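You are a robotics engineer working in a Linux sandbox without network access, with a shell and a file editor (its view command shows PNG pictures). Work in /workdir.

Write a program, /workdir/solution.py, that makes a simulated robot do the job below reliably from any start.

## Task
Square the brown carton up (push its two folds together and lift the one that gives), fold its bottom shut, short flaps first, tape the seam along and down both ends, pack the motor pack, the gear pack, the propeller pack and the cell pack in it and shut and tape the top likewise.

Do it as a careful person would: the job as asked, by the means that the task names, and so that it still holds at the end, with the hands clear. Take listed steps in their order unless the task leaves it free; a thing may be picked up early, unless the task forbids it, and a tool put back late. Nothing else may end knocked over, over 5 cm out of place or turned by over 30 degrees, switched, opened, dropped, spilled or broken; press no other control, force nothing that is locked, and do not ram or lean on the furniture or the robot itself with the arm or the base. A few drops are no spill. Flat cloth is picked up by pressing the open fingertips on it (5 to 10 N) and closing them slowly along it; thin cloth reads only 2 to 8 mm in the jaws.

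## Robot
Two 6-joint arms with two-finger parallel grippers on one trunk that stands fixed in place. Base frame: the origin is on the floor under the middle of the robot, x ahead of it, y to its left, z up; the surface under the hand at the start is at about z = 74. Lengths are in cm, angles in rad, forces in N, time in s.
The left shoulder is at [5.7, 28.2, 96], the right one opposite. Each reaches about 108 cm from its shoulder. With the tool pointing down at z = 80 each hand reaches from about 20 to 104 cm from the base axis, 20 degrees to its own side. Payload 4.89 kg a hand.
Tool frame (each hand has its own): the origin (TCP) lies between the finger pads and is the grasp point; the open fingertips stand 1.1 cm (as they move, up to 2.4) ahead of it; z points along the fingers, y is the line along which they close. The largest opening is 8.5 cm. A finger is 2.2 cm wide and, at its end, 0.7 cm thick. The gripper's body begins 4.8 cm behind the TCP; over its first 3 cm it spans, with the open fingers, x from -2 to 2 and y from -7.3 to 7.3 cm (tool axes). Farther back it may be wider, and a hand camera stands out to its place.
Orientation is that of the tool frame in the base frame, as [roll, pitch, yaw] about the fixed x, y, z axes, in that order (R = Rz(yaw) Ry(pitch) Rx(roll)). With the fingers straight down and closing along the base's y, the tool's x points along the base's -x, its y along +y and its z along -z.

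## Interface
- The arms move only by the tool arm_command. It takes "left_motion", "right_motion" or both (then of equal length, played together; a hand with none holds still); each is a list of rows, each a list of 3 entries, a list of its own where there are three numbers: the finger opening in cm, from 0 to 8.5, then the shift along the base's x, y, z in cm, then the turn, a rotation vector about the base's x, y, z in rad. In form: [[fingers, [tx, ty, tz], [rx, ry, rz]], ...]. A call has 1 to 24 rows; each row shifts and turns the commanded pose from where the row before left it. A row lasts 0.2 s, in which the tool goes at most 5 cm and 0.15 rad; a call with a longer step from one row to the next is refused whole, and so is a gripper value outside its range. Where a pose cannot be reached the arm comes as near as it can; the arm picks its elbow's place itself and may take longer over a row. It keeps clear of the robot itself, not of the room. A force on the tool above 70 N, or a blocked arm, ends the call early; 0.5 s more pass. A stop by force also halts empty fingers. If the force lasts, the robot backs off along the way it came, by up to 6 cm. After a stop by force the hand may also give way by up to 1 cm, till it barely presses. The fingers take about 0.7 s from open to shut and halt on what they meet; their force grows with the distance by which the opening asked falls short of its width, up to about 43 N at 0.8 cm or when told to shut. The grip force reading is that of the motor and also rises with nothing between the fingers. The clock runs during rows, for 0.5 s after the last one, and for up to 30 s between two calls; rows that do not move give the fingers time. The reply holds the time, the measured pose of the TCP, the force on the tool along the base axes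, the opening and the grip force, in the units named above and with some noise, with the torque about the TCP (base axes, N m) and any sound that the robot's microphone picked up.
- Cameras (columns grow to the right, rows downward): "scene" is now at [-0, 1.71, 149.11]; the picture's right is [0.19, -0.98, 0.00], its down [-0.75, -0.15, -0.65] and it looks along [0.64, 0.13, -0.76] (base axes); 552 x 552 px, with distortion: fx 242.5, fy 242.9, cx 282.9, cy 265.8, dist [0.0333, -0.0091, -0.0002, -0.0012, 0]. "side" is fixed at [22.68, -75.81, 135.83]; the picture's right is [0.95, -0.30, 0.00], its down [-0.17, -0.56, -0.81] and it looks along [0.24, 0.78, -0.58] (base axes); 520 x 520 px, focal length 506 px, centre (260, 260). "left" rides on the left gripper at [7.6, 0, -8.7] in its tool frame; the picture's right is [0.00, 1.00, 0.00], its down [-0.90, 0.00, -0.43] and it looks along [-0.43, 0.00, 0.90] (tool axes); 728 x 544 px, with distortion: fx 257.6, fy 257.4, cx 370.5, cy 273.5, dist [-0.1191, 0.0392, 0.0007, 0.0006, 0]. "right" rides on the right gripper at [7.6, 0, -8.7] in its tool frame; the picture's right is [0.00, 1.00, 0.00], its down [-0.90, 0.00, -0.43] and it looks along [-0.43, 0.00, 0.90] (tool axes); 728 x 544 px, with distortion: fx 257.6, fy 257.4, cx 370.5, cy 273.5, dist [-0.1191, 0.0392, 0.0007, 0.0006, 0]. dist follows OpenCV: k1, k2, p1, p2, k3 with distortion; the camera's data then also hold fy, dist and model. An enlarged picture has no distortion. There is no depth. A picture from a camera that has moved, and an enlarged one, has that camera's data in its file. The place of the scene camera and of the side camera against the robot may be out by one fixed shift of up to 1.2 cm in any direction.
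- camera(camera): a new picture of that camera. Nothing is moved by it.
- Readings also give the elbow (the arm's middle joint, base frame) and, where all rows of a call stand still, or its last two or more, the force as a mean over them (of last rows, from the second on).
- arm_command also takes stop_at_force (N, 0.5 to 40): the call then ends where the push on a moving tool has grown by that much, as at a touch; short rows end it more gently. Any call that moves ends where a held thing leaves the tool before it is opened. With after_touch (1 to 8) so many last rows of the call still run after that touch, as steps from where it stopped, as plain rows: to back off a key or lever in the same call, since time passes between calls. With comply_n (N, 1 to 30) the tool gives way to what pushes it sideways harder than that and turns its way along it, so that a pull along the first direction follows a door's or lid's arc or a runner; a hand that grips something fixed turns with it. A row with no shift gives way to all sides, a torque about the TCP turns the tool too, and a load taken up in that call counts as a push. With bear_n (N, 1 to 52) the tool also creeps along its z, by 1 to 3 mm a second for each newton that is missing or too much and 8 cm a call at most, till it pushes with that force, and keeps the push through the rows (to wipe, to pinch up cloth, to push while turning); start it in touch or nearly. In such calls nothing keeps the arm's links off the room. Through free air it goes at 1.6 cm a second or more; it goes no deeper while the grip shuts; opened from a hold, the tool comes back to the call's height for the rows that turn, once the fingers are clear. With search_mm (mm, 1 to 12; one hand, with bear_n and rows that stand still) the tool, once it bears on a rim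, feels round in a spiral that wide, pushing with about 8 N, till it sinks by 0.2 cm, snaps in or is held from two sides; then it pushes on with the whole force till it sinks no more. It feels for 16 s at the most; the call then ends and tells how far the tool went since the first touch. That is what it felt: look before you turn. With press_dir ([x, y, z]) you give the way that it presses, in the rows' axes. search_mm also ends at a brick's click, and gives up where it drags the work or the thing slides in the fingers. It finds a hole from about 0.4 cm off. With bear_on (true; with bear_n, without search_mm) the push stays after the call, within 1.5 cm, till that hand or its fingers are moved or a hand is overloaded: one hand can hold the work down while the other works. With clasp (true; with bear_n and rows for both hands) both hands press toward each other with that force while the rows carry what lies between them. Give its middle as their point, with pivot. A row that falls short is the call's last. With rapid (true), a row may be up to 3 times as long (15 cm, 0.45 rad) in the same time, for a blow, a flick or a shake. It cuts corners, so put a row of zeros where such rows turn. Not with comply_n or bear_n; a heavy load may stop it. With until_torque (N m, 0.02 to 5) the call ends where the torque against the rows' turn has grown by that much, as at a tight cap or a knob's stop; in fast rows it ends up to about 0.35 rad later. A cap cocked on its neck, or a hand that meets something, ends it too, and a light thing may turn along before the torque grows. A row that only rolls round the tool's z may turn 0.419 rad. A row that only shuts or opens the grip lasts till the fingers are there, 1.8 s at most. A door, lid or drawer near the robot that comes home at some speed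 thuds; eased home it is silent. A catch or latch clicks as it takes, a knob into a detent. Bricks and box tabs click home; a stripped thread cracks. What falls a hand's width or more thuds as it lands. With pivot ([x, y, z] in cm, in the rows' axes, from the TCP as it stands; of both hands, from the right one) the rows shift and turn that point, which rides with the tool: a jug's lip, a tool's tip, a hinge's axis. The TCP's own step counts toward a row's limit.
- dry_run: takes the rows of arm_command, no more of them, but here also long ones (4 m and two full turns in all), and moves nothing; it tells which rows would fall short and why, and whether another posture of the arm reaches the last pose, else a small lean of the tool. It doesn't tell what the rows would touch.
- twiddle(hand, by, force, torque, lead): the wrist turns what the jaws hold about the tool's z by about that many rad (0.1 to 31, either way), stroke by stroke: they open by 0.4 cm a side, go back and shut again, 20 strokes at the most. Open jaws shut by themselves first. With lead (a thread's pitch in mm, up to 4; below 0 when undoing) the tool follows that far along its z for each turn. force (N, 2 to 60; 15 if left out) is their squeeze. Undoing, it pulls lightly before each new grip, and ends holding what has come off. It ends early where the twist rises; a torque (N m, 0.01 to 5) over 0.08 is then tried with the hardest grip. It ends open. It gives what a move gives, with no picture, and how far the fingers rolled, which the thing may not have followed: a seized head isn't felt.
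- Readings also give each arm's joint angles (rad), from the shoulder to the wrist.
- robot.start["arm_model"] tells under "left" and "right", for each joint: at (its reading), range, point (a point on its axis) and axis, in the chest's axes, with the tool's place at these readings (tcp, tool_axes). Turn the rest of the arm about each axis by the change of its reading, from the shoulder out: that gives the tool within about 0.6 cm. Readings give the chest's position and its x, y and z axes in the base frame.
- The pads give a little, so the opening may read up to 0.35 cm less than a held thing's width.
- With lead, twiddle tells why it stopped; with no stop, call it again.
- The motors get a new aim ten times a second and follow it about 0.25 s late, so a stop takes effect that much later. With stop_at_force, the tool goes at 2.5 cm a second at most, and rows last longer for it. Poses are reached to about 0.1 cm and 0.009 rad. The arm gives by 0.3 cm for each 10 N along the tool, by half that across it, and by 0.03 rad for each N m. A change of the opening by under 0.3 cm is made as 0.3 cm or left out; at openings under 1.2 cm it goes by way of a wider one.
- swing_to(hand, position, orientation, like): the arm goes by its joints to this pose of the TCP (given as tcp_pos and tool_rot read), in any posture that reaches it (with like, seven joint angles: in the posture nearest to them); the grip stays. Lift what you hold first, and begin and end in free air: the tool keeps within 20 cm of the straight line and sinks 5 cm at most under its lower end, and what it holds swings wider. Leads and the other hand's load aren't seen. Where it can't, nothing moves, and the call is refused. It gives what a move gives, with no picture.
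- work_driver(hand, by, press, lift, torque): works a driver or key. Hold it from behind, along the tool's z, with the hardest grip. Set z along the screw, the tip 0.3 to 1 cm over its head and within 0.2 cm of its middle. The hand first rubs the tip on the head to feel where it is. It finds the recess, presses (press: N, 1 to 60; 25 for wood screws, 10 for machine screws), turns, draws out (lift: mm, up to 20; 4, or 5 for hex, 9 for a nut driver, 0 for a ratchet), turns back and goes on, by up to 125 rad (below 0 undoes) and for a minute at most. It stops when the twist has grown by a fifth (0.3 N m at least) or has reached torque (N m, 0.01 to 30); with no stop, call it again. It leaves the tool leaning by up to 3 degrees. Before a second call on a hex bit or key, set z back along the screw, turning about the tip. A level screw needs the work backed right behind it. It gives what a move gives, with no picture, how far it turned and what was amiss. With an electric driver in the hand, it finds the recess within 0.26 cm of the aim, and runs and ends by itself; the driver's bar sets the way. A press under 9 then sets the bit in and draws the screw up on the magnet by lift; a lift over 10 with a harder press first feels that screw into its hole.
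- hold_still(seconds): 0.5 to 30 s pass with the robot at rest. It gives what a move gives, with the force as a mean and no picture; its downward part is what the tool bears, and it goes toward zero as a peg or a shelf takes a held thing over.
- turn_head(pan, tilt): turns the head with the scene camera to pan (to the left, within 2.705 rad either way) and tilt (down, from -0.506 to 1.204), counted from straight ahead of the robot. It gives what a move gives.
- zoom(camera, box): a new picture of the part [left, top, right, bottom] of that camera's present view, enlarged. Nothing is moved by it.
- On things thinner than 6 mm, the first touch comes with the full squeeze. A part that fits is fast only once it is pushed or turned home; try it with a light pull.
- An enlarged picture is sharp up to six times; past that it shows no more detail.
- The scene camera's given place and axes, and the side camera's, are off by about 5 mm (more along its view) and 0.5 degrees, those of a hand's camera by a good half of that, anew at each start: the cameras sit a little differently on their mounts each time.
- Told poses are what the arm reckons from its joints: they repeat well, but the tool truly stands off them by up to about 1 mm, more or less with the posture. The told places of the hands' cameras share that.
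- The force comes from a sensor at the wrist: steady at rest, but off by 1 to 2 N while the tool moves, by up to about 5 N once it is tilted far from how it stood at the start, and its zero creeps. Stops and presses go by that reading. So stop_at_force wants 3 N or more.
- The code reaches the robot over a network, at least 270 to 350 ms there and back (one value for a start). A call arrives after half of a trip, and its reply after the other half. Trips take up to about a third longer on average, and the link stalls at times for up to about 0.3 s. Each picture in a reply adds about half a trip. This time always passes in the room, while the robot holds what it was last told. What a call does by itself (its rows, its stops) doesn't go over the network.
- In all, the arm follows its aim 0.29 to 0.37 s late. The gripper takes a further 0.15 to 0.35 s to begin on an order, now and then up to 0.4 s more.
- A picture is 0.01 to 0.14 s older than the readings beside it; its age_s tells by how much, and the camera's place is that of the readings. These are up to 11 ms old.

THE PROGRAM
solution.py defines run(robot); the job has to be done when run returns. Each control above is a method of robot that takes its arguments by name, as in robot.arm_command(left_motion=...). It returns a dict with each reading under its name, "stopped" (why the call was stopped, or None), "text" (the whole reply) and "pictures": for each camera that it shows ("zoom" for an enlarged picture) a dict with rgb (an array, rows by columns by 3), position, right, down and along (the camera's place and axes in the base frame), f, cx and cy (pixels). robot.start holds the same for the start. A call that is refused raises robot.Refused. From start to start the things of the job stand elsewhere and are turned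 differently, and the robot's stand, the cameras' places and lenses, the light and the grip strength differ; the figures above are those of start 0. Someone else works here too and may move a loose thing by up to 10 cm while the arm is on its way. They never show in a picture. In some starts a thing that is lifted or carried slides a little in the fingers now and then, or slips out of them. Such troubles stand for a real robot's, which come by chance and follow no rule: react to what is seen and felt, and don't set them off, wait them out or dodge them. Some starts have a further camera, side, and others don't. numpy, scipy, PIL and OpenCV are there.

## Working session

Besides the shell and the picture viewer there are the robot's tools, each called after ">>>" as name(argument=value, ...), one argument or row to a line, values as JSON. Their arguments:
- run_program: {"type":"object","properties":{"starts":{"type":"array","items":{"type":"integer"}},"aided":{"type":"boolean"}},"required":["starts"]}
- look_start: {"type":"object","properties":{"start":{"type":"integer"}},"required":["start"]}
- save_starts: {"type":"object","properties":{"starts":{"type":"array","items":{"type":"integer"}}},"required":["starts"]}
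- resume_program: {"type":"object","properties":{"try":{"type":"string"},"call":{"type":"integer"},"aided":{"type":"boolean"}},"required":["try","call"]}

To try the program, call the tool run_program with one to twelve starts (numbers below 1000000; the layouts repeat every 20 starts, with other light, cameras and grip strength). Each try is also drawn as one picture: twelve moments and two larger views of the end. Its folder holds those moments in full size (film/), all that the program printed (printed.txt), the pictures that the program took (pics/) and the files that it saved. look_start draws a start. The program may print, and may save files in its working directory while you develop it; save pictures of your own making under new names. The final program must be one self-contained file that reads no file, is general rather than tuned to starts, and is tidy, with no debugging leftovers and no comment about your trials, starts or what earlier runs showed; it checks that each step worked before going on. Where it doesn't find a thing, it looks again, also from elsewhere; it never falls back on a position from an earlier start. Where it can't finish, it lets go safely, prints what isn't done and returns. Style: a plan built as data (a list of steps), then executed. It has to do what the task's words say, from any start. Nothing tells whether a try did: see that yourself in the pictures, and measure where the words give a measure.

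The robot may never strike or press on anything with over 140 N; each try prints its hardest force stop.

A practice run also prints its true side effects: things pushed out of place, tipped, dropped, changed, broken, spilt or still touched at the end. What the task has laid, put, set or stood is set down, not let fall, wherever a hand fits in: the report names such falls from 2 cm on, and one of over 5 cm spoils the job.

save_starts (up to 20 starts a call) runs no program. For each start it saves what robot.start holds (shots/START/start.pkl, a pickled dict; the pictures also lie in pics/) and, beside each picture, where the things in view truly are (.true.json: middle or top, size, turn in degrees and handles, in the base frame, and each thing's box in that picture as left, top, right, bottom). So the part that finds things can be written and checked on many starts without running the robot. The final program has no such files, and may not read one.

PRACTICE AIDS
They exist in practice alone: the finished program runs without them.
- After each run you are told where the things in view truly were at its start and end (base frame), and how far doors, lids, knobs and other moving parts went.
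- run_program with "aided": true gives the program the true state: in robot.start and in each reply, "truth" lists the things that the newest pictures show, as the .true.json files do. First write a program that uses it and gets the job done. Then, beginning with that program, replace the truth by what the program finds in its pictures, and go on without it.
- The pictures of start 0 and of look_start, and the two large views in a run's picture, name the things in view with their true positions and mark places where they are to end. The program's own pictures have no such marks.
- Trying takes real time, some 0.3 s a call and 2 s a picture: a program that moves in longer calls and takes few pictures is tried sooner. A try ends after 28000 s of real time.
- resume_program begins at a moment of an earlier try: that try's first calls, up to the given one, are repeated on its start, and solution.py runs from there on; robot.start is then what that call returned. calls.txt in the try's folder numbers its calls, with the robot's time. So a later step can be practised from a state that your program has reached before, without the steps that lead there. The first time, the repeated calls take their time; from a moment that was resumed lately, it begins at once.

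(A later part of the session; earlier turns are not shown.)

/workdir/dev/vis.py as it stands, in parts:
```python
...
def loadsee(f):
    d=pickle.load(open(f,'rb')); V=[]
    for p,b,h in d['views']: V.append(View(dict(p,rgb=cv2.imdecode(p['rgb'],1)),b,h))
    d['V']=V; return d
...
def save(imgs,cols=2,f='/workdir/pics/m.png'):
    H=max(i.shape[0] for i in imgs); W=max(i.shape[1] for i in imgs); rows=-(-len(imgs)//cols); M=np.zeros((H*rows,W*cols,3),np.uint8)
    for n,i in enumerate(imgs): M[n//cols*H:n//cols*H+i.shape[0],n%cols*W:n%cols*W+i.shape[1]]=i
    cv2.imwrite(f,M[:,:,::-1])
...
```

>>> resume_program(
  try="054_start5",
  call=277,
  aided=true,
)

```text
start 5: the program ran to its end; ended at 805 s after 115 calls; force stops 0; side effects: kit carton back top is still touched; kit gun is still touched; picture: runs/056_start5/film.png
truly, at the start (base frame, cm): brown carton middle [46.5, -19.2, 74.2], turned -87.0 degrees; motor pack middle [47.3, 16.5, 75.9], turned -15.0 degrees; brown carton inside top [42.5, -19.3, 81.8], turned -87.0 degrees; gear pack middle [45.0, 7.8, 75.7], turned -15.0 degrees; propeller pack middle [58.9, 13.4, 75.6], turned -15.0 degrees; cell pack middle [56.7, 4.7, 76.0], turned -15.0 degrees; packing tray middle [52.0, 10.6, 74.7], turned -105.0 degrees; brown carton back top flap middle [55.5, -33.8, 75.1], turned to 0.0 degrees (shut 90.0, open 0.0); carton leaflet middle [82.3, -18.4, 87.3], turned -82.0 degrees; brown carton right top flap middle [55.3, -36.8, 74.4], turned to -0.0 degrees (shut 90.0, open 0.0); brown carton back wall middle [47.2, -34.1, 75.1], turned to 178.0 degrees (shut 90.0, open 0.0); brown carton right wall middle [47.3, -37.2, 74.4], turned to 2.0 degrees (shut 90.0, open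 0.0); brown carton front top flap middle [54.9, -18.8, 74.2], turned to 0.0 degrees (shut 90.0, open 0.0); brown carton left top flap middle [54.3, -15.8, 74.8], turned to 0.0 degrees (shut 90.0, open 0.0); blue tape gun middle [52.9, -63.1, 76.9], turned -25.0 degrees; brown carton back bottom flap middle [38.8, -34.5, 75.1], turned to 0.0 degrees (shut 90.0, open 0.0)
truly, at the end (base frame, cm): brown carton middle [57.5, -27.6, 78.7], turned -124.0 degrees; motor pack middle [53.5, -19.6, 76.2], turned 55.0 degrees; brown carton inside top [51.1, -23.3, 74.8], turned -124.0 degrees; gear pack middle [48.2, -27.2, 76.0], turned -125.0 degrees; propeller pack middle [53.5, -19.5, 78.9], turned 55.0 degrees; cell pack middle [48.3, -27.1, 78.9], turned -125.0 degrees; brown carton back top flap middle [47.5, -21.7, 83.3], turned to 90.3 degrees (shut 90.0, open 0.0); brown carton back wall middle [44.4, -19.6, 78.7], turned to 92.4 degrees (shut 90.0, open 0.0); blue tape gun middle [38.7, -42.1, 94.6], turned 56.0 degrees; brown carton right top flap middle [47.0, -29.2, 82.9], turned to 90.0 degrees (shut 90.0, open 0.0); brown carton front top flap middle [54.3, -25.5, 83.3], turned to 90.3 degrees (shut 90.0, open 0.0); brown carton left top flap middle [54.9, -18.0, 82.9], turned to 90.0 degrees (shut 90.0, open 0.0); brown carton back bottom flap middle [47.5, -21.7, 74.2], turned to 90.0 degrees (shut 90.0, open 0.0); brown carton right wall middle [45.0, -32.5, 78.7], turned to 87.6 degrees (shut 90.0, open 0.0); brown carton right bottom flap middle [47.0, -29.2, 74.5], turned to 89.7 degrees (shut 90.0, open 0.0); brown carton left wall middle [56.8, -14.7, 78.7], turned to 87.6 degrees (shut 90.0, open 0.0)
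truly, parts that move: brown carton back top flap turns from 90 (shut) to 0 (open) degrees: 0 at the start, 0 to 90.3 on the way, 90.3 at the end; brown carton right top flap turns from 90 (shut) to 0 (open) degrees: -0 at the start, -0 to 92.3 on the way, 90 at the end; brown carton back wall turns from 90 (shut) to 0 (open) degrees: 178 at the start, 45 to 178 on the way, 92.4 at the end; brown carton right wall turns from 90 (shut) to 0 (open) degrees: 2 at the start, 2 to 135 on the way, 87.6 at the end; brown carton front top flap turns from 90 (shut) to 0 (open) degrees: 0 at the start, -15.3 to 90.3 on the way, 90.3 at the end; brown carton left top flap turns from 90 (shut) to 0 (open) degrees: 0 at the start, 0 to 91.8 on the way, 90 at the end; brown carton back bottom flap turns from 90 (shut) to 0 (open) degrees: 0 at the start, -14.1 to 90.3 on the way, 90 at the end; brown carton left wall turns from 90 (shut) to 0 (open) degrees: 2 at the start, 2 to 135 on the way, 87.6 at the end
 5.9]w2.21 [-7.    0.91 57.  ] heard: rip
  534 797s move:1034 r7 l[-3.5 -0.2 10.2] R[2.3 1.6 5.6]w2.21 [-9.8   0.85 47.  ] heard: rip
  535 snap F[-0.19 -7.58  4.7 ] B[-0.86  7.75  4.7 ] L[10.12  0.2   4.7 ] R[-11.23   0.06   4.7 ] dyaw -0.1 bbf=90 btf=90 bw=92 ftf=90 ltf=90 lw=88 rbf=90 rtf=90 rw=88
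   gun centre [-0.1 0.0 0.1]
  537 801s move:1034 r12 l[-3.1 0.9 10.4] R[-3.2 0.0 8.7]w2.21 [-12.57  -1.2   35.  ] heard: rip
  538 snap F[-0.19 -7.58  4.7 ] B[-0.86  7.75  4.7 ] L[10.12  0.2   4.7 ] R[-11.23   0.06   4.7 ] dyaw -0.1 bbf=90 btf=90 bw=92 ftf=90 ltf=90 lw=88 rbf=90 rtf=90 rw=88
   gun centre [-0.1 0.1 0.2]
  540 803s move:1034 r1 l[-3.1 0.7 10.6] R[1.8 2.0 1.2]w2.21 [-13.2  -1.2  35. ]
  541 804s move:1034 r1 l[-3.3 0.7 10.7] R[2.7 1.8 0.8]w2.21 [-14.   -1.2  35. ]
  542 snap F[-0.19 -7.58  4.7 ] B[-0.86  7.75  4.7 ] L[10.12  0.2   4.7 ] R[-11.23   0.06   4.7 ] dyaw -0.1 bbf=90 btf=90 bw=92 ftf=90 ltf=90 lw=88 rbf=90 rtf=90 rw=88
   gun centre [-0.1 0.1 0.1]
END @543 804s
```

```bash
cd /workdir && grep -E -B1 -A1 "snap F|-1[234]\.|-9\.8" runs/056_start5/printed.txt | cut -c1-130; ls runs/056_start5/pics/*.png | tr '\n' ' '
```

```text
  433 626s press:376 r1 L[-2.8 1.8 19.9]w3.04 r[0.7 0.1 -0.4]
  435 snap F[-0.02 -7.47  4.7 ] B[-0.7   7.87  4.7 ] R[-11.07   0.17   4.7 ] dyaw -0.1 bbf=90 btf=90 bw=92 fbf=90 ftf=90 ltf=90 rb
Could not tape the top: the left hand fell short of its way.
--
  460 682s press:376 r1 L[-2.8 1.0 11.7]w2.87 r[0.3 0.3 0.5]
  461 snap F[-0.02 -7.47  4.7 ] B[-0.7   7.87  4.7 ] R[-11.01   0.09   4.7 ] dyaw 0.9 bbf=90 btf=90 bw=92 fbf=90 ftf=90 ltf=90 rbf
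   gun centre [-0.0 -0.0 0.2]
--
  469 693s move:1034 r3 l[-3.2 0.5 11.6] R[4.1 0.2 -1.1]w2.21 [10.84 -0.6  95.  ] heard: rip
  470 snap F[-0.02 -7.47  4.7 ] B[-0.7   7.87  4.7 ] R[-11.07   0.17   4.7 ] dyaw 0.9 bbf=90 btf=90 bw=92 fbf=90 ftf=90 ltf=90 rbf
   gun centre [0.5 0.1 -0.0]
--
  480 705s move:1034 r2 l[-6.7 -1.0 7.9] R[10.8 3.2 4.3]w2.64 [ 6.    0.84 86.  ]
  481 snap F[-0.19 -7.58  4.7 ] B[-0.86  7.75  4.7 ] R[-11.23   0.06   4.7 ] dyaw -0.1 bbf=90 btf=90 bw=92 fbf=90 ftf=90 ltf=90 rb
Could not tape the top: the tape did not stick to the flaps.
--
  501 753s press:376 r1 L[-5.1 -0.3 11.5]w2.90 r[0.4 0.3 -0.2]
  502 snap F[-0.19 -7.58  4.7 ] B[-0.86  7.75  4.7 ] R[-11.23   0.06   4.7 ] dyaw -0.1 bbf=90 btf=90 bw=92 fbf=90 ftf=90 ltf=90 rb
   gun centre [-0.1 -0.0 0.2]
--
  511 765s move:1034 r3 l[-5.4 -0.1 11.6] R[5.8 0.3 -1.5]w2.21 [10.62 -0.6  95.  ] heard: rip
  512 snap F[-0.19 -7.58  4.7 ] B[-0.86  7.75  4.7 ] R[-11.23   0.06   4.7 ] dyaw -0.1 bbf=90 btf=90 bw=92 fbf=90 ftf=90 ltf=90 rb
   gun centre [-0.1 0.2 0.2]
--
  521 776s move:1034 r2 l[-5.0 -1.2 9.5] R[2.3 1.3 9.2]w2.21 [ 6.   0.9 86. ] heard: rip
  522 snap F[-0.19 -7.58  4.7 ] B[-0.86  7.75  4.7 ] R[-11.23   0.06   4.7 ] dyaw -0.1 bbf=90 btf=90 bw=92 fbf=90 ftf=90 ltf=90 rb
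   gun centre [-0.1 0.1 0.2]
--
  533 794s move:1034 r7 l[-3.2 0.8 10.6] R[2.3 1.9 5.9]w2.21 [-7.    0.91 57.  ] heard: rip
  534 797s move:1034 r7 l[-3.5 -0.2 10.2] R[2.3 1.6 5.6]w2.21 [-9.8   0.85 47.  ] heard: rip
  535 snap F[-0.19 -7.58  4.7 ] B[-0.86  7.75  4.7 ] L[10.12  0.2   4.7 ] R[-11.23   0.06   4.7 ] dyaw -0.1 bbf=90 btf=90 bw=92 ft
   gun centre [-0.1 0.0 0.1]
  537 801s move:1034 r12 l[-3.1 0.9 10.4] R[-3.2 0.0 8.7]w2.21 [-12.57  -1.2   35.  ] heard: rip
  538 snap F[-0.19 -7.58  4.7 ] B[-0.86  7.75  4.7 ] L[10.12  0.2   4.7 ] R[-11.23   0.06   4.7 ] dyaw -0.1 bbf=90 btf=90 bw=92 ft
   gun centre [-0.1 0.1 0.2]
  540 803s move:1034 r1 l[-3.1 0.7 10.6] R[1.8 2.0 1.2]w2.21 [-13.2  -1.2  35. ]
  541 804s move:1034 r1 l[-3.3 0.7 10.7] R[2.7 1.8 0.8]w2.21 [-14.   -1.2  35. ]
  542 snap F[-0.19 -7.58  4.7 ] B[-0.86  7.75  4.7 ] L[10.12  0.2   4.7 ] R[-11.23   0.06   4.7 ] dyaw -0.1 bbf=90 btf=90 bw=92 ft
   gun centre [-0.1 0.1 0.1]
runs/056_start5/pics/321_zoom.png runs/056_start5/pics/324_right.png runs/056_start5/pics/328_scene.png runs/056_start5/pics/329_zoom.png runs/056_start5/pics/333_right.png runs/056_start5/pics/339_right.png runs/056_start5/pics/343_right.png runs/056_start5/pics/349_right.png runs/056_start5/pics/356_zoom.png runs/056_start5/pics/357_left.png runs/056_start5/pics/365_zoom.png runs/056_start5/pics/366_left.png runs/056_start5/pics/377_zoom.png runs/056_start5/pics/380_right.png runs/056_start5/pics/386_right.png runs/056_start5/pics/391_right.png runs/056_start5/pics/396_right.png runs/056_start5/pics/399_zoom.png runs/056_start5/pics/400_left.png runs/056_start5/pics/409_zoom.png runs/056_start5/pics/410_left.png runs/056_start5/pics/420_zoom.png runs/056_start5/pics/421_left.png runs/056_start5/pics/433_zoom.png runs/056_start5/pics/434_left.png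 runs/056_start5/pics/436_zoom.png runs/056_start5/pics/437_left.png runs/056_start5/pics/440_zoom.png runs/056_start5/pics/441_left.png 
```

```bash
cd /workdir && python3 - <<'EOF'
import cv2,numpy as np
P='runs/056_start5/pics/'; Q='runs/054_start3/pics/'
def crop(f,box,w=600):
    im=cv2.imread(f); x0,y0,x1,y1=box or (0,0,im.shape[1],im.shape[0]); return cv2.resize(im[y0:y1,x0:x1],(w,450),interpolation=cv2.INTER_CUBIC)
M=np.vstack([np.hstack([crop(P+'437_left.png',(60,180,340,390)),crop(P+'441_left.png',(60,180,340,390))]),np.hstack([crop(Q+'381_left.png',(130,0,600,350)),crop(Q+'383_right.png',(130,0,600,350))])])
cv2.imwrite('pics/m.png',M)
EOF
```

```text
(no output)
```

View /workdir/pics/m.png

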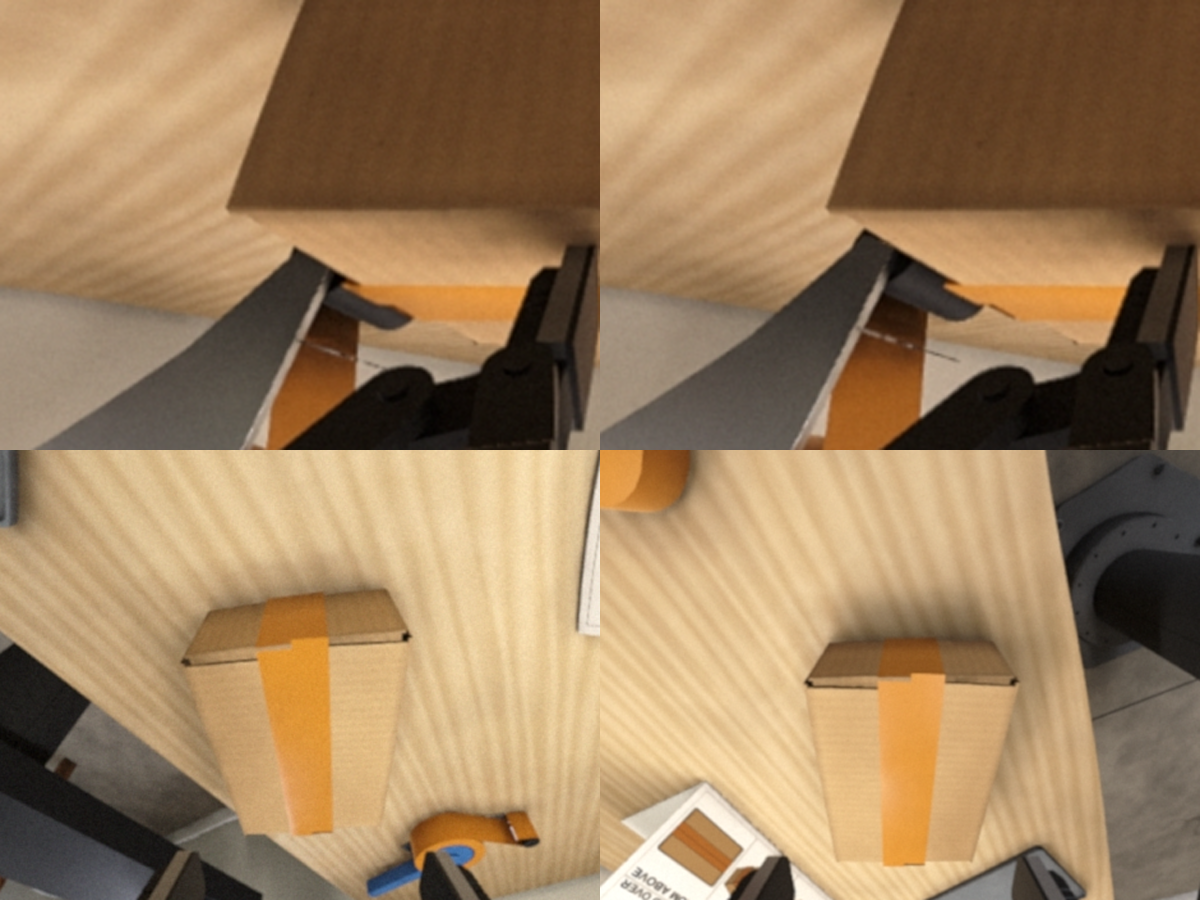

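```bash
cd /workdir && grep -h "snap," runs/056_start5/printed.txt runs/054_start[59]/printed.txt | cut -c1-130; grep -E "^  (46[2-9]|50[3-9]|51[01]) " runs/056_start5/printed.txt | cut -c1-120; sed -n '/^#18/,/^#18/p' runs/054_start4/printed.txt | head -12 | cut -c1-170; grep -A8 '^#24.*@340' runs/054_start9/printed.txt | cut -c1-170
```

```text
  468 691s move:1034 r3 l[-3.1 0.9 11.5] R[4.9 1.0 -1.6]w2.21 [10.9  -2.33 95.  ] heard: snap, rip
  509 762s move:1034 r3 l[-5.7 -0.6 11.5] R[6.2 0.6 -1.3]w2.21 [10.67 -4.07 95.  ] heard: rip, snap, rip
  288 632s move:1032 r3 l[-3.5 -2.6 10.8] R[5.6 1.1 -0.7]w2.24 [10.74 -4.07 95.  ] heard: rip, snap, rip
  282 630s move:1032 r3 l[0.1 -1.4 11.0] R[0.9 5.9 -0.3]w2.19 [10.77 -4.07 95.  ] heard: rip, snap, rip
  463 685s move:1034 r2 l[-2.5 1.1 11.8] R[1.1 0.6 -0.3]w2.21 [11.88 -5.8  95.  ]
  464 686s move:1034 r1 l[-2.7 0.7 11.6] R[3.1 0.1 -0.3]w2.21 [11.53 -5.8  95.  ]
  465 687s move:1034 r1 l[-2.8 1.0 11.9] R[4.5 1.0 0.1]w2.21 [11.18 -5.8  95.  ]
  466 688s move:1034 r1 l[-3.4 0.5 11.7] R[5.6 0.3 0.0]w2.21 [10.98 -5.8  95.  ] heard: rip
  467 690s move:1034 r3 l[-3.1 1.0 11.5] R[4.9 0.5 -0.7]w2.21 [10.95 -4.07 95.  ]
  468 691s move:1034 r3 l[-3.1 0.9 11.5] R[4.9 1.0 -1.6]w2.21 [10.9  -2.33 95.  ] heard: snap, rip
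  469 693s move:1034 r3 l[-3.2 0.5 11.6] R[4.1 0.2 -1.1]w2.21 [10.84 -0.6  95.  ] heard: rip
  504 756s move:1034 r2 l[-5.1 -0.5 11.3] R[1.2 0.9 -0.7]w2.21 [11.88 -5.8  95.  ]
  505 757s move:1034 r1 l[-5.1 -0.3 11.6] R[2.0 0.6 -0.6]w2.21 [11.53 -5.8  95.  ]
  506 758s move:1034 r1 l[-5.4 -0.2 11.5] R[3.9 1.0 0.4]w2.21 [11.18 -5.8  95.  ]
  507 759s move:1034 r1 l[-5.1 -0.4 11.7] R[4.5 0.9 -0.2]w2.21 [10.9 -5.8 95. ]
  508 760s move:1034 r1 l[-5.2 -0.3 11.8] R[5.9 0.7 -0.2]w2.21 [10.69 -5.8  95.  ] heard: rip
  509 762s move:1034 r3 l[-5.7 -0.6 11.5] R[6.2 0.6 -1.3]w2.21 [10.67 -4.07 95.  ] heard: rip, snap, rip
  510 763s move:1034 r3 l[-5.2 -0.3 11.4] R[5.5 0.9 -1.1]w2.21 [10.66 -2.33 95.  ] heard: rip
  511 765s move:1034 r3 l[-5.4 -0.1 11.6] R[5.8 0.3 -1.5]w2.21 [10.62 -0.6  95.  ] heard: rip
#18 pack the gear pack @216 460s
  219 see_thing gear pack [55.4 28.7 137.6] fit 0.40 err [-0.1 0.2 0.4]
  224 484s travel:411 r22 L[0.0 -1.2 -0.8]w4.81 r[-1.1 -2.7 -0.3] STOP row 19 (left hand): the held thing left the tool; heard: thud
  225 snap F[ 0.27 -7.81  4.7 ] B[-1.03  7.49  4.7 ] L[10.34  0.35  4.7 ] R[-11.02  -0.62   4.7 ] dyaw 2.2 bbf=90 bw=92 fbf=90 lw=88 rbf=90 rw=88
Could not pack the gear pack: what the left hand held has slipped out.
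#18 pack the gear pack @227 488s
#18 pack the gear pack @239 515s
  241 see_thing gear pack [52.6 28.9 138.5] fit -0.21 err [-29.7 20.8 -51.5]
  243 from_above gear pack [65.1 19.7 -41.1] fit 0.09 err [14.1 -22.4 -51.9]
  246 see_thing gear pack [70.7 28.3 -42.9] fit 0.12 err [16.5 -32.0 -50.1]
  248 from_above gear pack [70.3 27.3 -42.9] fit 0.01 err [16.2 -31.0 -50.1]
  249 snap F[ 0.27 -7.81  4.7 ] B[-1.03  7.49  4.7 ] R[-11.02  -0.62   4.7 ] dyaw 2.2 bbf=90 bw=92 fbf=90 lbf=90 rbf=90 rw=88
#24 tape the top @340 730s
  341 734s travel:411 r24 l[-0.4 -0.3 2.0] R[-2.7 3.5 1.9]w0.00 STOP row 13 (right hand): the held thing left the tool heard: thud
  342 snap F[ 4.14 -6.82  4.7 ] B[1.83 8.39 4.7 ] R[-7.71 -0.34  4.7 ] dyaw 6.0 bbf=90 btf=90 bw=92 fbf=90 ftf=90 lbf=90 ltf=90 rbf=90 rtf=90 rw=88
Could not tape the top: what the right hand held has slipped out.
#23 take the tape gun for the top @344 739s
  347 see_thing tape gun [45.3 -70.6 37.3] fit -0.25
  349 from_above tape gun [31.8 -49.0 -116.8] fit 0.03
  352 see_thing tape gun [42.4 -39.7 -13.2] fit 0.18
  354 from_above tape gun [40.3 -40.8 -169.3] fit 0.19
```

```bash
cd /workdir && python3 - <<'EOF'
exec(open('dev/vis.py').read())
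f=lambda r,n: loadsee(glob.glob(f'runs/{r}/**/see{n}.pkl',recursive=True)[0])
a=f('054_start9',354); b=f('054_start9',352); c=f('054_start4',246); d=f('054_start4',243)
print(a['T'].get('blue tape gun'), c['T'].get('gear pack'))
save([(x['V'][0].rgb*255).astype(np.uint8)[:480] for x in (a,b,d,c)])
EOF
```

```text
None {'name': 'gear pack', 'centre': [61.0, -6.4, 75.3], 'size': [8.5, 5.2, 2.6], 'yaw': -93.0, 'tilt': 0, 'foot_top_z': [74.0, 76.6], 'n': 246}
```

View /workdir/pics/m.png

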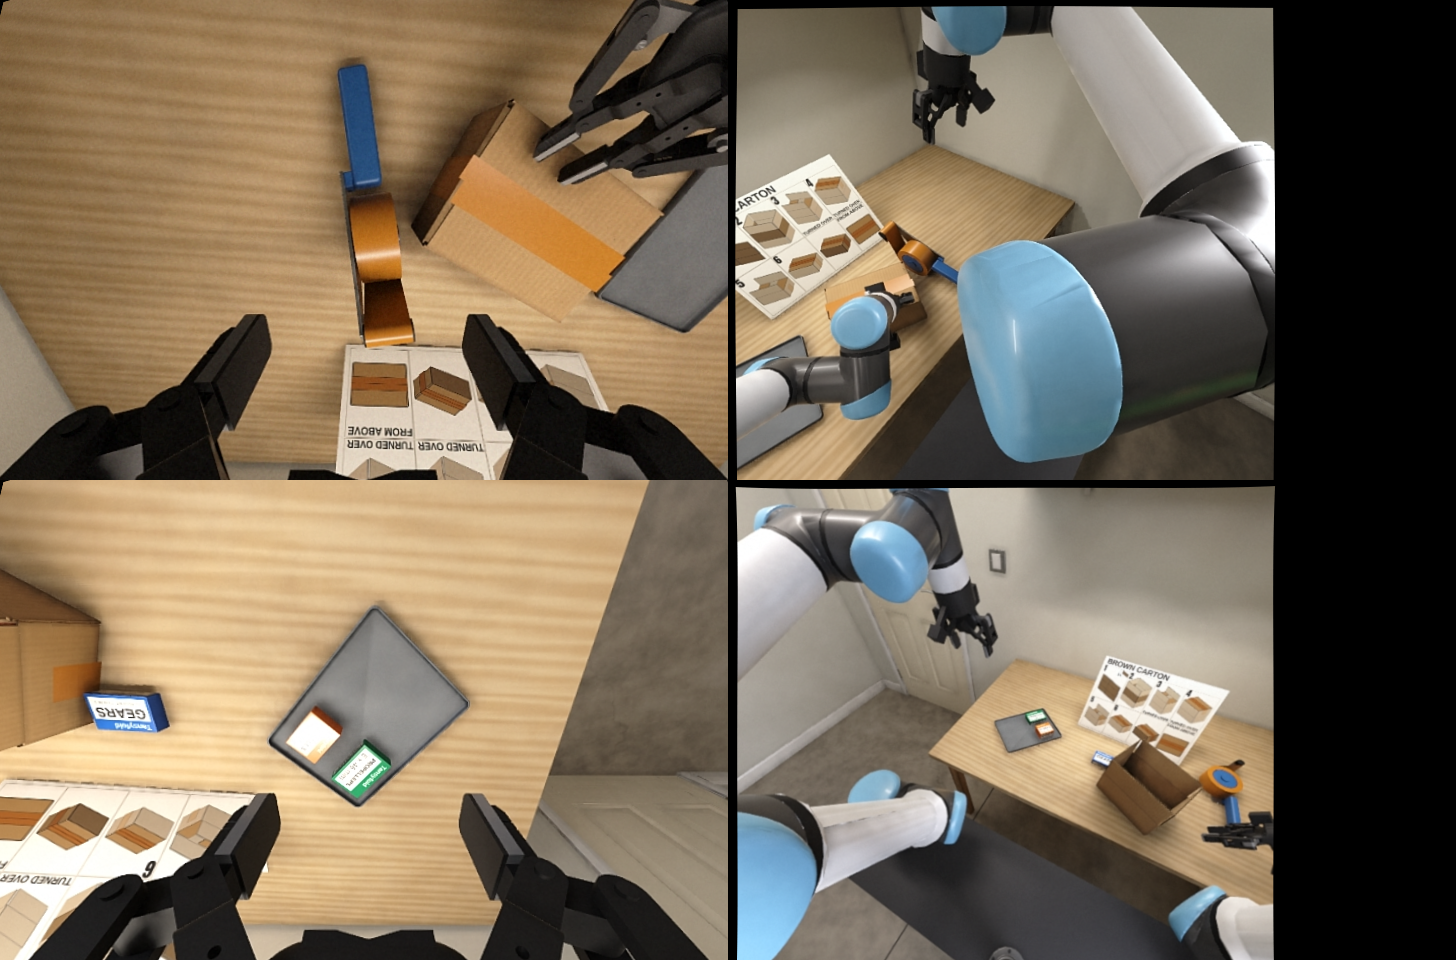

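```bash
cd /workdir && wc -l src/* dev/*.py && cat src/a_core.py
```

```text
   415 src/a_core.py
   335 src/b_sight.py
   227 src/c_ways.py
   585 src/d_job.py
    62 src/e_plan.py
    11 dev/build.py
    24 dev/cam.py
    17 dev/e1.py
    23 dev/e10.py
     8 dev/e11.py
    10 dev/e12.py
    28 dev/e13.py
    17 dev/e14.py
    17 dev/e15.py
    22 dev/e16.py
    23 dev/e17.py
    23 dev/e18.py
    29 dev/e19.py
    26 dev/e2.py
     7 dev/e20.py
    11 dev/e21.py
    11 dev/e22.py
    11 dev/e23.py
    11 dev/e24.py
    12 dev/e25.py
    17 dev/e26.py
    18 dev/e27.py
    13 dev/e28.py
    19 dev/e29.py
    29 dev/e3.py
    40 dev/e4.py
    23 dev/e5.py
    14 dev/e6.py
    35 dev/e7.py
    33 dev/e8.py
    16 dev/e9.py
     6 dev/ed.py
    33 dev/f0.py
    12 dev/f1.py
    13 dev/f2.py
    10 dev/f3.py
    11 dev/f4.py
    10 dev/f5.py
     6 dev/f6.py
     9 dev/g1.py
    16 dev/g2.py
    15 dev/g3.py
    15 dev/g4.py
    17 dev/g5.py
    23 dev/g6.py
     9 dev/g7.py
     9 dev/g8.py
    37 dev/h1.py
    11 dev/h2.py
    16 dev/h3.py
    18 dev/ik.py
    30 dev/kin.py
   173 dev/lib0.py
    15 dev/model.py
    14 dev/mont.py
    14 dev/o1.py
     7 dev/o2.py
     7 dev/off.py
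    12 dev/sum.py
    19 dev/t1.py
    14 dev/t2.py
    10 dev/t3.py
    20 dev/t4.py
    23 dev/t5.py
    20 dev/t6.py
   126 dev/tail.py
    23 dev/topdown.py
    10 dev/v1.py
    12 dev/v2.py
    19 dev/v3.py
    14 dev/v4.py
    22 dev/v5.py
    45 dev/vis.py
     4 dev/x1.py
    19 dev/x2.py
    18 dev/x3.py
    34 dev/x4.py
    29 dev/x5.py
     5 dev/x6.py
    25 dev/x7.py
    16 dev/x8.py
    29 dev/x9.py
  3346 total
"""Square up a flat carton, tape its bottom shut, pack it, and tape its top shut.

Lengths are in cm and forces in N, in the robot's base frame. Angles are in degrees, those
of the joints in rad. A pose is a 4 x 4 matrix. A key is a hand's pose with its finger
opening. A leg gives keys to one hand or to both, which then pass them together.
"""
import math
from contextlib import suppress

import cv2
import numpy as np
from scipy.spatial.transform import Rotation

HANDS = ("left", "right")
X, Y, Z = np.eye(3)
TABLE = 74.0


class Failure(Exception):
    """A step did not work."""


# ------------------------------------------------------------------ geometry

def sin(degrees):
    return math.sin(math.radians(degrees))


def cos(degrees):
    return math.cos(math.radians(degrees))


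def vec(*values):
    return np.array(values, float)


def unit(v):
    return v / np.linalg.norm(v, axis=-1, keepdims=True)


def dot(a, b):
    return (a * b).sum(-1)


def cross(a, b):
    return a[..., [1, 2, 0]] * b[..., [2, 0, 1]] - a[..., [2, 0, 1]] * b[..., [1, 2, 0]]


def shift(x=0.0, y=0.0, z=0.0):
    pose = np.eye(4)
    pose[:3, 3] = x, y, z
    return pose


def spin(axis, degrees):
    """The pose that is turned about "x", "y" or "z"."""
    i, j = {"x": (1, 2), "y": (2, 0), "z": (0, 1)}[axis]
    pose = np.eye(4)
    pose[i, i] = pose[j, j] = cos(degrees)
    pose[j, i], pose[i, j] = sin(degrees), -sin(degrees)
    return pose


def place(x, y, yaw):
    """A level pose on the table."""
    return shift(x, y, TABLE) @ spin("z", yaw)


def yaw_of(pose):
    return math.degrees(math.atan2(pose[1, 0], pose[0, 0]))


def spot_of(pose):
    return vec(pose[0, 3], pose[1, 3], yaw_of(pose))


def carried(pose, points):
    return points @ pose[:3, :3].T + pose[:3, 3]


def difference(start, end):
    """The shift and the rotation vector that lead from one pose to another."""
    return end[:3, 3] - start[:3, 3], Rotation.from_matrix(end[:3, :3] @ start[:3, :3].T).as_rotvec()


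def moved(pose, by, turn):
    result = shift(*(pose[:3, 3] + by))
    result[:3, :3] = Rotation.from_rotvec(turn).as_matrix() @ pose[:3, :3]
    return result


def raised(key, height):
    return shift(z=height) @ key[0], key[1]


def backed(key, distance):
    return key[0] @ shift(z=-distance), key[1]


def finger_reach(opening):
    """How far the fingertips stand ahead of the TCP."""
    return math.sqrt(5.7 ** 2 - (opening / 2 - 0.5) ** 2) - 3.28


def leaning(bearing, lean):
    """Fingers down, with the camera toward the bearing and the hand leaning that way."""
    return spin("z", bearing) @ spin("y", lean) @ spin("x", 180)


def touching(frame, point, attitude, opening, x=0.0, y=0.0):
    """The key that puts the spot (x, y) of the fingertips on a point given in the frame."""
    return frame @ shift(*point) @ attitude @ shift(-x, -y, -finger_reach(opening)), opening


# ------------------------------------------------------------------ the arms' model

SIDE = {"left": -1, "right": 1}
UPPER_ARM, FOREARM, OFFSET, WRIST, TOOL = 42.5, 39.2, 13.4, 10.0, 24.2
JOINT_LOW = vec(-2.9, -0.7, 0.25, -1.05, 0.3, -2.95)
JOINT_HIGH = vec(2.9, 1.9, 2.75, 4.6, 2.84, 2.95)


def shoulder(hand):
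    return vec(6, -42 * SIDE[hand], 96)


def arm_plane(hand, pan):
    """The level direction in which the arm points, and the one to which its links stand off."""
    ahead = np.stack([np.cos(pan), np.sin(pan), 0 * pan], -1)
    return ahead, SIDE[hand] * cross(Z, ahead)


def joints_for(hand, poses):
    """Joint angles for tool poses; the elbow's angle goes below zero out of reach."""
    side, x, z = SIDE[hand], poses[:, :3, 0], poses[:, :3, 2]
    wrist = poses[:, :3, 3] - TOOL * z - shoulder(hand)
    pan = np.arctan2(wrist[:, 1], wrist[:, 0])
    pan -= side * np.arcsin(np.minimum(1, OFFSET / np.hypot(wrist[:, 0], wrist[:, 1])))
    ahead, aside = arm_plane(hand, pan)
    link = unit(side * cross(z, aside))
    out, up = dot(wrist - WRIST * link, ahead), (wrist - WRIST * link)[:, 2]
    stretch = (out ** 2 + up ** 2 - UPPER_ARM ** 2 - FOREARM ** 2) / (2 * UPPER_ARM * FOREARM)
    elbow = np.arccos(np.clip(stretch, -1, 1)) - np.maximum(0, stretch - 1)
    lift = np.arctan2(out, up) - np.arctan2(FOREARM * np.sin(elbow), UPPER_ARM + FOREARM * np.cos(elbow))
    pitch = (lift + elbow + np.arctan2(link[:, 2], dot(link, ahead)) + 1.34) % (2 * np.pi) - 1.34
    roll = side * np.arctan2(dot(cross(-link, x), z), dot(-link, x))
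    return np.stack([side * pan, lift, elbow, pitch, np.arccos(np.clip(dot(z, aside), -1, 1)), roll], -1)


def skeleton(hand, joints):
    """The tool poses at these joint angles, and the arm's links as (from, to, radius, balls)."""
    side = SIDE[hand]
    pan, lift, elbow, pitch, bend, roll = joints.T[:, :, None]
    ahead, aside = arm_plane(hand, side * pan[:, 0])
    base = shoulder(hand) + 0 * ahead
    middle = base + UPPER_ARM * (ahead * np.sin(lift) + Z * np.cos(lift))
    end = middle + FOREARM * (ahead * np.sin(lift + elbow) + Z * np.cos(lift + elbow))
    link = ahead * np.cos(pitch - lift - elbow) + Z * np.sin(pitch - lift - elbow)
    wrist = end + OFFSET * aside + WRIST * link
    z = aside * np.cos(bend) + side * cross(aside, link) * np.sin(bend)
    x = -link * np.cos(roll) - side * cross(z, link) * np.sin(roll)
    poses = np.tile(np.eye(4), (len(joints), 1, 1))
    poses[:, :3] = np.stack([x, cross(z, x), z, wrist + TOOL * z], -1)
    links = [(base - 12 * Z, base + 2 * Z, 8.0, 3),
             (base + 14 * aside, middle + 14 * aside, 6.0, 8),
             (middle + 2 * aside, end + aside, 4.5, 8),
             (end - aside, end + OFFSET * aside, 4.5, 3),
             (wrist - 5 * link, wrist, 4.5, 2),
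             (wrist + 4 * z, wrist + 15.5 * z, 4.2, 4)]
    return poses, links


UPPER_BALLS = 11
WRIST_BALLS = 19
SHYNESS = np.repeat([3.6, 1.2, 1.6, 1.0], [11, 8, 3, 2])    # how far the robot keeps its other parts off these balls
HAND_BALLS = np.array([[8.3, 0, -9.8, 2.3], [-3.4, 0, -10, 2.3], [0, 5.2, -8.5, 1.8], [0, -5.2, -8.5, 1.8],
                       [0, 1.3, -4, 1.5], [0, -1.3, -4, 1.5], [0, 0.3, 0.3, 1.1], [0, -0.3, 0.3, 1.1]])
FINGER_SIGNS = vec(0, 0, 0, 0, 1, -1, 1, -1)
NO_LOAD = np.zeros((0, 4))


def balls_of(hand, joints, openings, load):
    """Centres and radii of balls that cover the arm, its hand and what the hand holds."""
    poses, links = skeleton(hand, joints)
    centres = [a[:, None] + (b - a)[:, None] * np.linspace(0, 1, n)[:, None] for a, b, _, n in links]
    radii = [np.full(n, radius) for _, _, radius, n in links]
    local = np.tile(np.vstack([HAND_BALLS, load])[:, :3], (len(joints), 1, 1))
    local[:, :len(HAND_BALLS), 1] += np.outer(openings / 2, FINGER_SIGNS)
    centres.append(local @ poses[:, :3, :3].transpose(0, 2, 1) + poses[:, None, :3, 3])
    return np.concatenate(centres, 1), np.concatenate(radii + [HAND_BALLS[:, 3], load[:, 3]])


def gaps(centres, radii, other_centres, other_radii):
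    """For each moment, the least gap between two sets of balls."""
    square = (dot(centres, centres)[:, :, None] + dot(other_centres, other_centres)[:, None]
              - 2 * centres @ other_centres.transpose(0, 2, 1))
    return (np.sqrt(np.abs(square)) - radii[:, None] - other_radii).min((1, 2))


# ------------------------------------------------------------------ room to move

def solid(frame, faces):
    """A convex body, from its faces (outward normal, a point on it) in a frame."""
    normals = unit(np.array([normal for normal, _ in faces], float)) @ frame[:3, :3].T
    return normals, dot(normals, carried(frame, np.array([point for _, point in faces], float)))


def block(frame, length, width, height):
    return solid(frame, [(s * axis, s * axis * size / 2) for s in (1, -1) for axis, size in ((X, length), (Y, width))]
                 + [(Z, Z * height)])


def distance_to(bodies, points):
    return np.min([(points @ normals.T - offsets).max(-1) for normals, offsets in bodies], 0)


ROBOT_BODY = [block(shift(0, 0, 0), 34, 130, 80), block(shift(-4, 0, 0), 20, 16, 160)]


def clearance(joints, openings, loads, bodies, hands=HANDS):
    """For each kind of limit and each moment, the arms' room; a rad of a joint counts as 20 cm."""
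    room, shy = [], {}
    for hand in HANDS:
        centres, radii = balls_of(hand, joints[hand], openings[hand], loads[hand])
        shy[hand] = centres, radii + np.pad(SHYNESS, (0, len(radii) - len(SHYNESS)))
        if hand in hands:
            lower, radii = centres[:, WRIST_BALLS:], radii[WRIST_BALLS:]
            room += [20 * np.minimum(joints[hand] - JOINT_LOW, JOINT_HIGH - joints[hand]).min(1),
                     gaps(lower, radii, centres[:, :UPPER_BALLS], shy[hand][1][:UPPER_BALLS]),
                     (distance_to(bodies + ROBOT_BODY, lower) - radii).min(1),
                     (lower[:, radii > 1.2, 2] - radii[radii > 1.2] - TABLE).min(1) + 1.5]
    room.append(gaps(*shy["left"], *shy["right"]))
    return np.array(room)


def moments(legs, keys):
    """Both hands' keys at each key of the legs; a hand without keys stays where it is."""
    keys, track = dict(keys), {hand: [] for hand in HANDS}
    for leg in legs:
        for i in range(max(map(len, leg.values()))):
            keys.update({hand: way[min(i, len(way) - 1)] for hand, way in leg.items()})
            for hand in HANDS:
                track[hand].append(keys[hand])
    return track


def room_along(legs, keys, bodies, loads=None):
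    """The room along legs that begin from the keys, as one number for each kind of limit."""
    track = moments(legs, keys)
    joints = {hand: joints_for(hand, np.array([pose for pose, _ in track[hand]])) for hand in HANDS}
    openings = {hand: np.array([opening for _, opening in track[hand]], float) for hand in HANDS}
    loads = {hand: (loads or {}).get(hand, NO_LOAD) for hand in HANDS}
    return clearance(joints, openings, loads, bodies, [hand for hand in HANDS if any(hand in leg for leg in legs)]).min(1)


def merit(room):
    """Scarce room weighs heavily, plenty of it hardly counts."""
    return -np.log(np.exp(-np.maximum(room, -50) / 1.5).sum() + 0.02) * 1.5


def search(room_of, usual, spread, rounds=8, batch=40):
    """Settings near the usual ones that leave the most room, and the least room they leave."""
    rng = np.random.default_rng(0)
    usual, spread = np.array(usual, float), np.array(spread, float)
    tried, middle, width = [], usual, spread
    for _ in range(rounds):
        for settings in [middle, *(middle + width * rng.normal(size=(batch, len(usual))))]:
            settings = np.clip(settings, usual - 2 * spread, usual + 2 * spread)
            room = room_of(*settings)
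            tried.append((merit(room) - 0.1 * (((settings - usual) / spread) ** 2).sum(), room.min(), settings))
        tried.sort(key=lambda entry: -entry[0])
        best = np.array([settings for _, _, settings in tried[:8]])
        middle, width = best.mean(0), best.std(0) * 1.2 + 0.04 * spread
    return tried[0][2], tried[0][1]


# ------------------------------------------------------------------ moving

class Arms:
    """Moves the hands through keys and keeps the newest readings."""

    def __init__(self, robot):
        self.robot, self.reading, self.sounds = robot, robot.start, []
        self.keys = {hand: (self.pose(hand), min(8.5, max(0.0, self.width(hand)))) for hand in HANDS}
        self.loads = {hand: NO_LOAD for hand in HANDS}

    def pose(self, hand):
        pose = shift(*self.reading[hand + "_tcp_pos"])
        pose[:3, :3] = Rotation.from_euler("xyz", self.reading[hand + "_tool_rot"]).as_matrix()
        return pose

    def width(self, hand):
        return self.reading[hand + "_gripper_width"]

    def force(self, hand):
        return np.array(self.reading[hand + "_wrist_force"], float)

    def holds(self, hand):
        return len(self.loads[hand]) > 0

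    def take(self, reading):
        self.reading = reading
        for line in reading["text"].splitlines():
            if line.startswith("heard:"):
                self.sounds += line[6:].replace(",", " ").split()

    def resume_from_reading(self, hands):
        for hand in hands:
            self.keys[hand] = self.pose(hand), self.keys[hand][1]

    def rows_for(self, leg, step, turn):
        """The leg cut into keys that lie at most a step and a turn apart."""
        rows, last = {hand: [] for hand in leg}, {hand: self.keys[hand] for hand in leg}
        for i in range(max(map(len, leg.values()))):
            goal = {hand: way[min(i, len(way) - 1)] for hand, way in leg.items()}
            ways = {hand: difference(last[hand][0], goal[hand][0]) for hand in leg}
            count = max(1, *(math.ceil(max(np.linalg.norm(by) / step, np.linalg.norm(about) / turn) - 1e-6)
                             for by, about in ways.values()))
            for hand, (by, about) in ways.items():
                rows[hand] += [(moved(last[hand][0], by * k / count, about * k / count), goal[hand][1])
                               for k in range(1, count + 1)]
            last = goal
        return rows

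    def follow(self, leg, step=3.0, turn=0.12, **options):
        """Plays a leg in straight lines. Tells whether it was stopped by a touch that was asked for."""
        rows = self.rows_for(leg, step, turn)
        done, total, repeated = 0, len(rows[next(iter(leg))]), []
        while done < total:
            motions = {}
            for hand in leg:
                motions[hand + "_motion"] = motion = []
                for key in rows[hand][done:done + 24]:
                    by, about = difference(self.keys[hand][0], key[0])
                    by, about = by / max(1, np.linalg.norm(by) / 4.99), about / max(1, np.linalg.norm(about) / 0.149)
                    motion.append([float(key[1]), by.tolist(), about.tolist()])
                    self.keys[hand] = moved(self.keys[hand][0], by, about), key[1]
            self.take(self.robot.arm_command(**motions, **options))
            stopped = self.reading["stopped"]
            if stopped:
                self.resume_from_reading(HANDS)
            for hand in leg:
                if self.holds(hand) and self.width(hand) < self.keys[hand][1] + 0.15:
                    self.loads[hand] = NO_LOAD
                    raise Failure(f"what the {hand} hand held has slipped out")
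            if not stopped:
                done += 24
            elif "left the tool" in stopped:
                row = done + int(stopped.split()[3]) - 1
                done = row + (repeated.count(row) > 1)
                repeated.append(row)
            elif "stop_at_force" in options:
                return True
            else:
                raise Failure("a move was " + stopped)
        for hand in leg:
            by, about = difference(self.keys[hand][0], self.pose(hand))
            if np.linalg.norm(by) > 2.0 or np.linalg.norm(about) > 0.15:
                self.resume_from_reading(leg)
                raise Failure(f"the {hand} hand fell short of its way")
        return False

    def grip(self, hand, opening):
        self.follow({hand: [(self.keys[hand][0], opening)]})

    def release(self, hand, opening):
        self.loads[hand] = NO_LOAD
        self.grip(hand, opening)

    def press(self, hand, force, unloaded):
        """Lowers or lifts a hand till it bears down with about this force."""
        for _ in range(6):
            missing = force - (self.force(hand) - unloaded)[2]
            if abs(missing) < 1.2:
                return
            self.follow({hand: [raised(self.keys[hand], -np.clip(missing / 30, -0.3, 0.3))]})
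        raise Failure(f"the {hand} hand found nothing firm to press on")

    def room_on(self, stops, openings, bodies, hands):
        """The joint angles along straight ways from stop to stop, and the room at each of them."""
        counts = [int(max(np.abs(stops[hand][i + 1] - stops[hand][i]).max() for hand in HANDS) / 0.06) + 1
                  for i in range(len(stops["left"]) - 1)]
        joints = {hand: np.vstack([np.linspace(a, b, n + 1)[1:] for a, b, n in zip(stops[hand], stops[hand][1:], counts)])
                  for hand in HANDS}
        openings = {hand: np.full(sum(counts), openings[hand]) for hand in HANDS}
        return joints, clearance(joints, openings, self.loads, bodies, hands).min(0)

    def travel(self, goals, bodies, step=4.5, turn=0.14):
        """Takes hands through free air to their goal keys, by a detour where one is needed."""
        rng = np.random.default_rng(1)
        ends = {hand: joints_for(hand, np.array([self.keys[hand][0], goals.get(hand, self.keys[hand])[0]]))
                for hand in HANDS}
        openings = {hand: goals.get(hand, self.keys[hand])[1] for hand in HANDS}
        at_ends = clearance(ends, {hand: np.full(2, openings[hand]) for hand in HANDS}, self.loads, bodies, goals).min(0)
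        best = None
        for attempt in range(600):
            stops = {hand: list(ends[hand]) for hand in HANDS}
            for share in () if attempt == 0 else (0.5,) if attempt < 120 else (0.2, 0.8):
                for hand in HANDS:
                    via = ends[hand][0] + (ends[hand][1] - ends[hand][0]) * (share + rng.uniform(-0.2, 0.2))
                    detour = rng.normal([0, -0.15, 0, 0, 0, 0], 0.2) * rng.uniform(0.2, 1 + attempt / 300)
                    stops[hand].insert(-1, via + detour * (hand in goals))
            joints, room = self.room_on(stops, openings, bodies, goals)
            gone = np.arange(len(room))
            wanted = np.minimum(3.0, np.minimum(at_ends[0] + 0.25 * gone, at_ends[1] + 0.25 * gone[::-1]) - 0.3)
            cost = len(room) + 40 * max(0, (wanted - room).max())
            if (room > np.minimum(wanted, 0.7)).all() and (best is None or cost < best[0]):
                best = cost, joints, cost == len(room)
            if best and (attempt == 0 and best[2] or attempt in (119, 299)):
                break
        if best is None:
            raise Failure("no free way for the arms")
        self.follow({hand: [(pose, openings[hand]) for pose in skeleton(hand, best[1][hand])[0]] for hand in goals},
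                    step, turn)
        self.resume_from_reading(goals)
```

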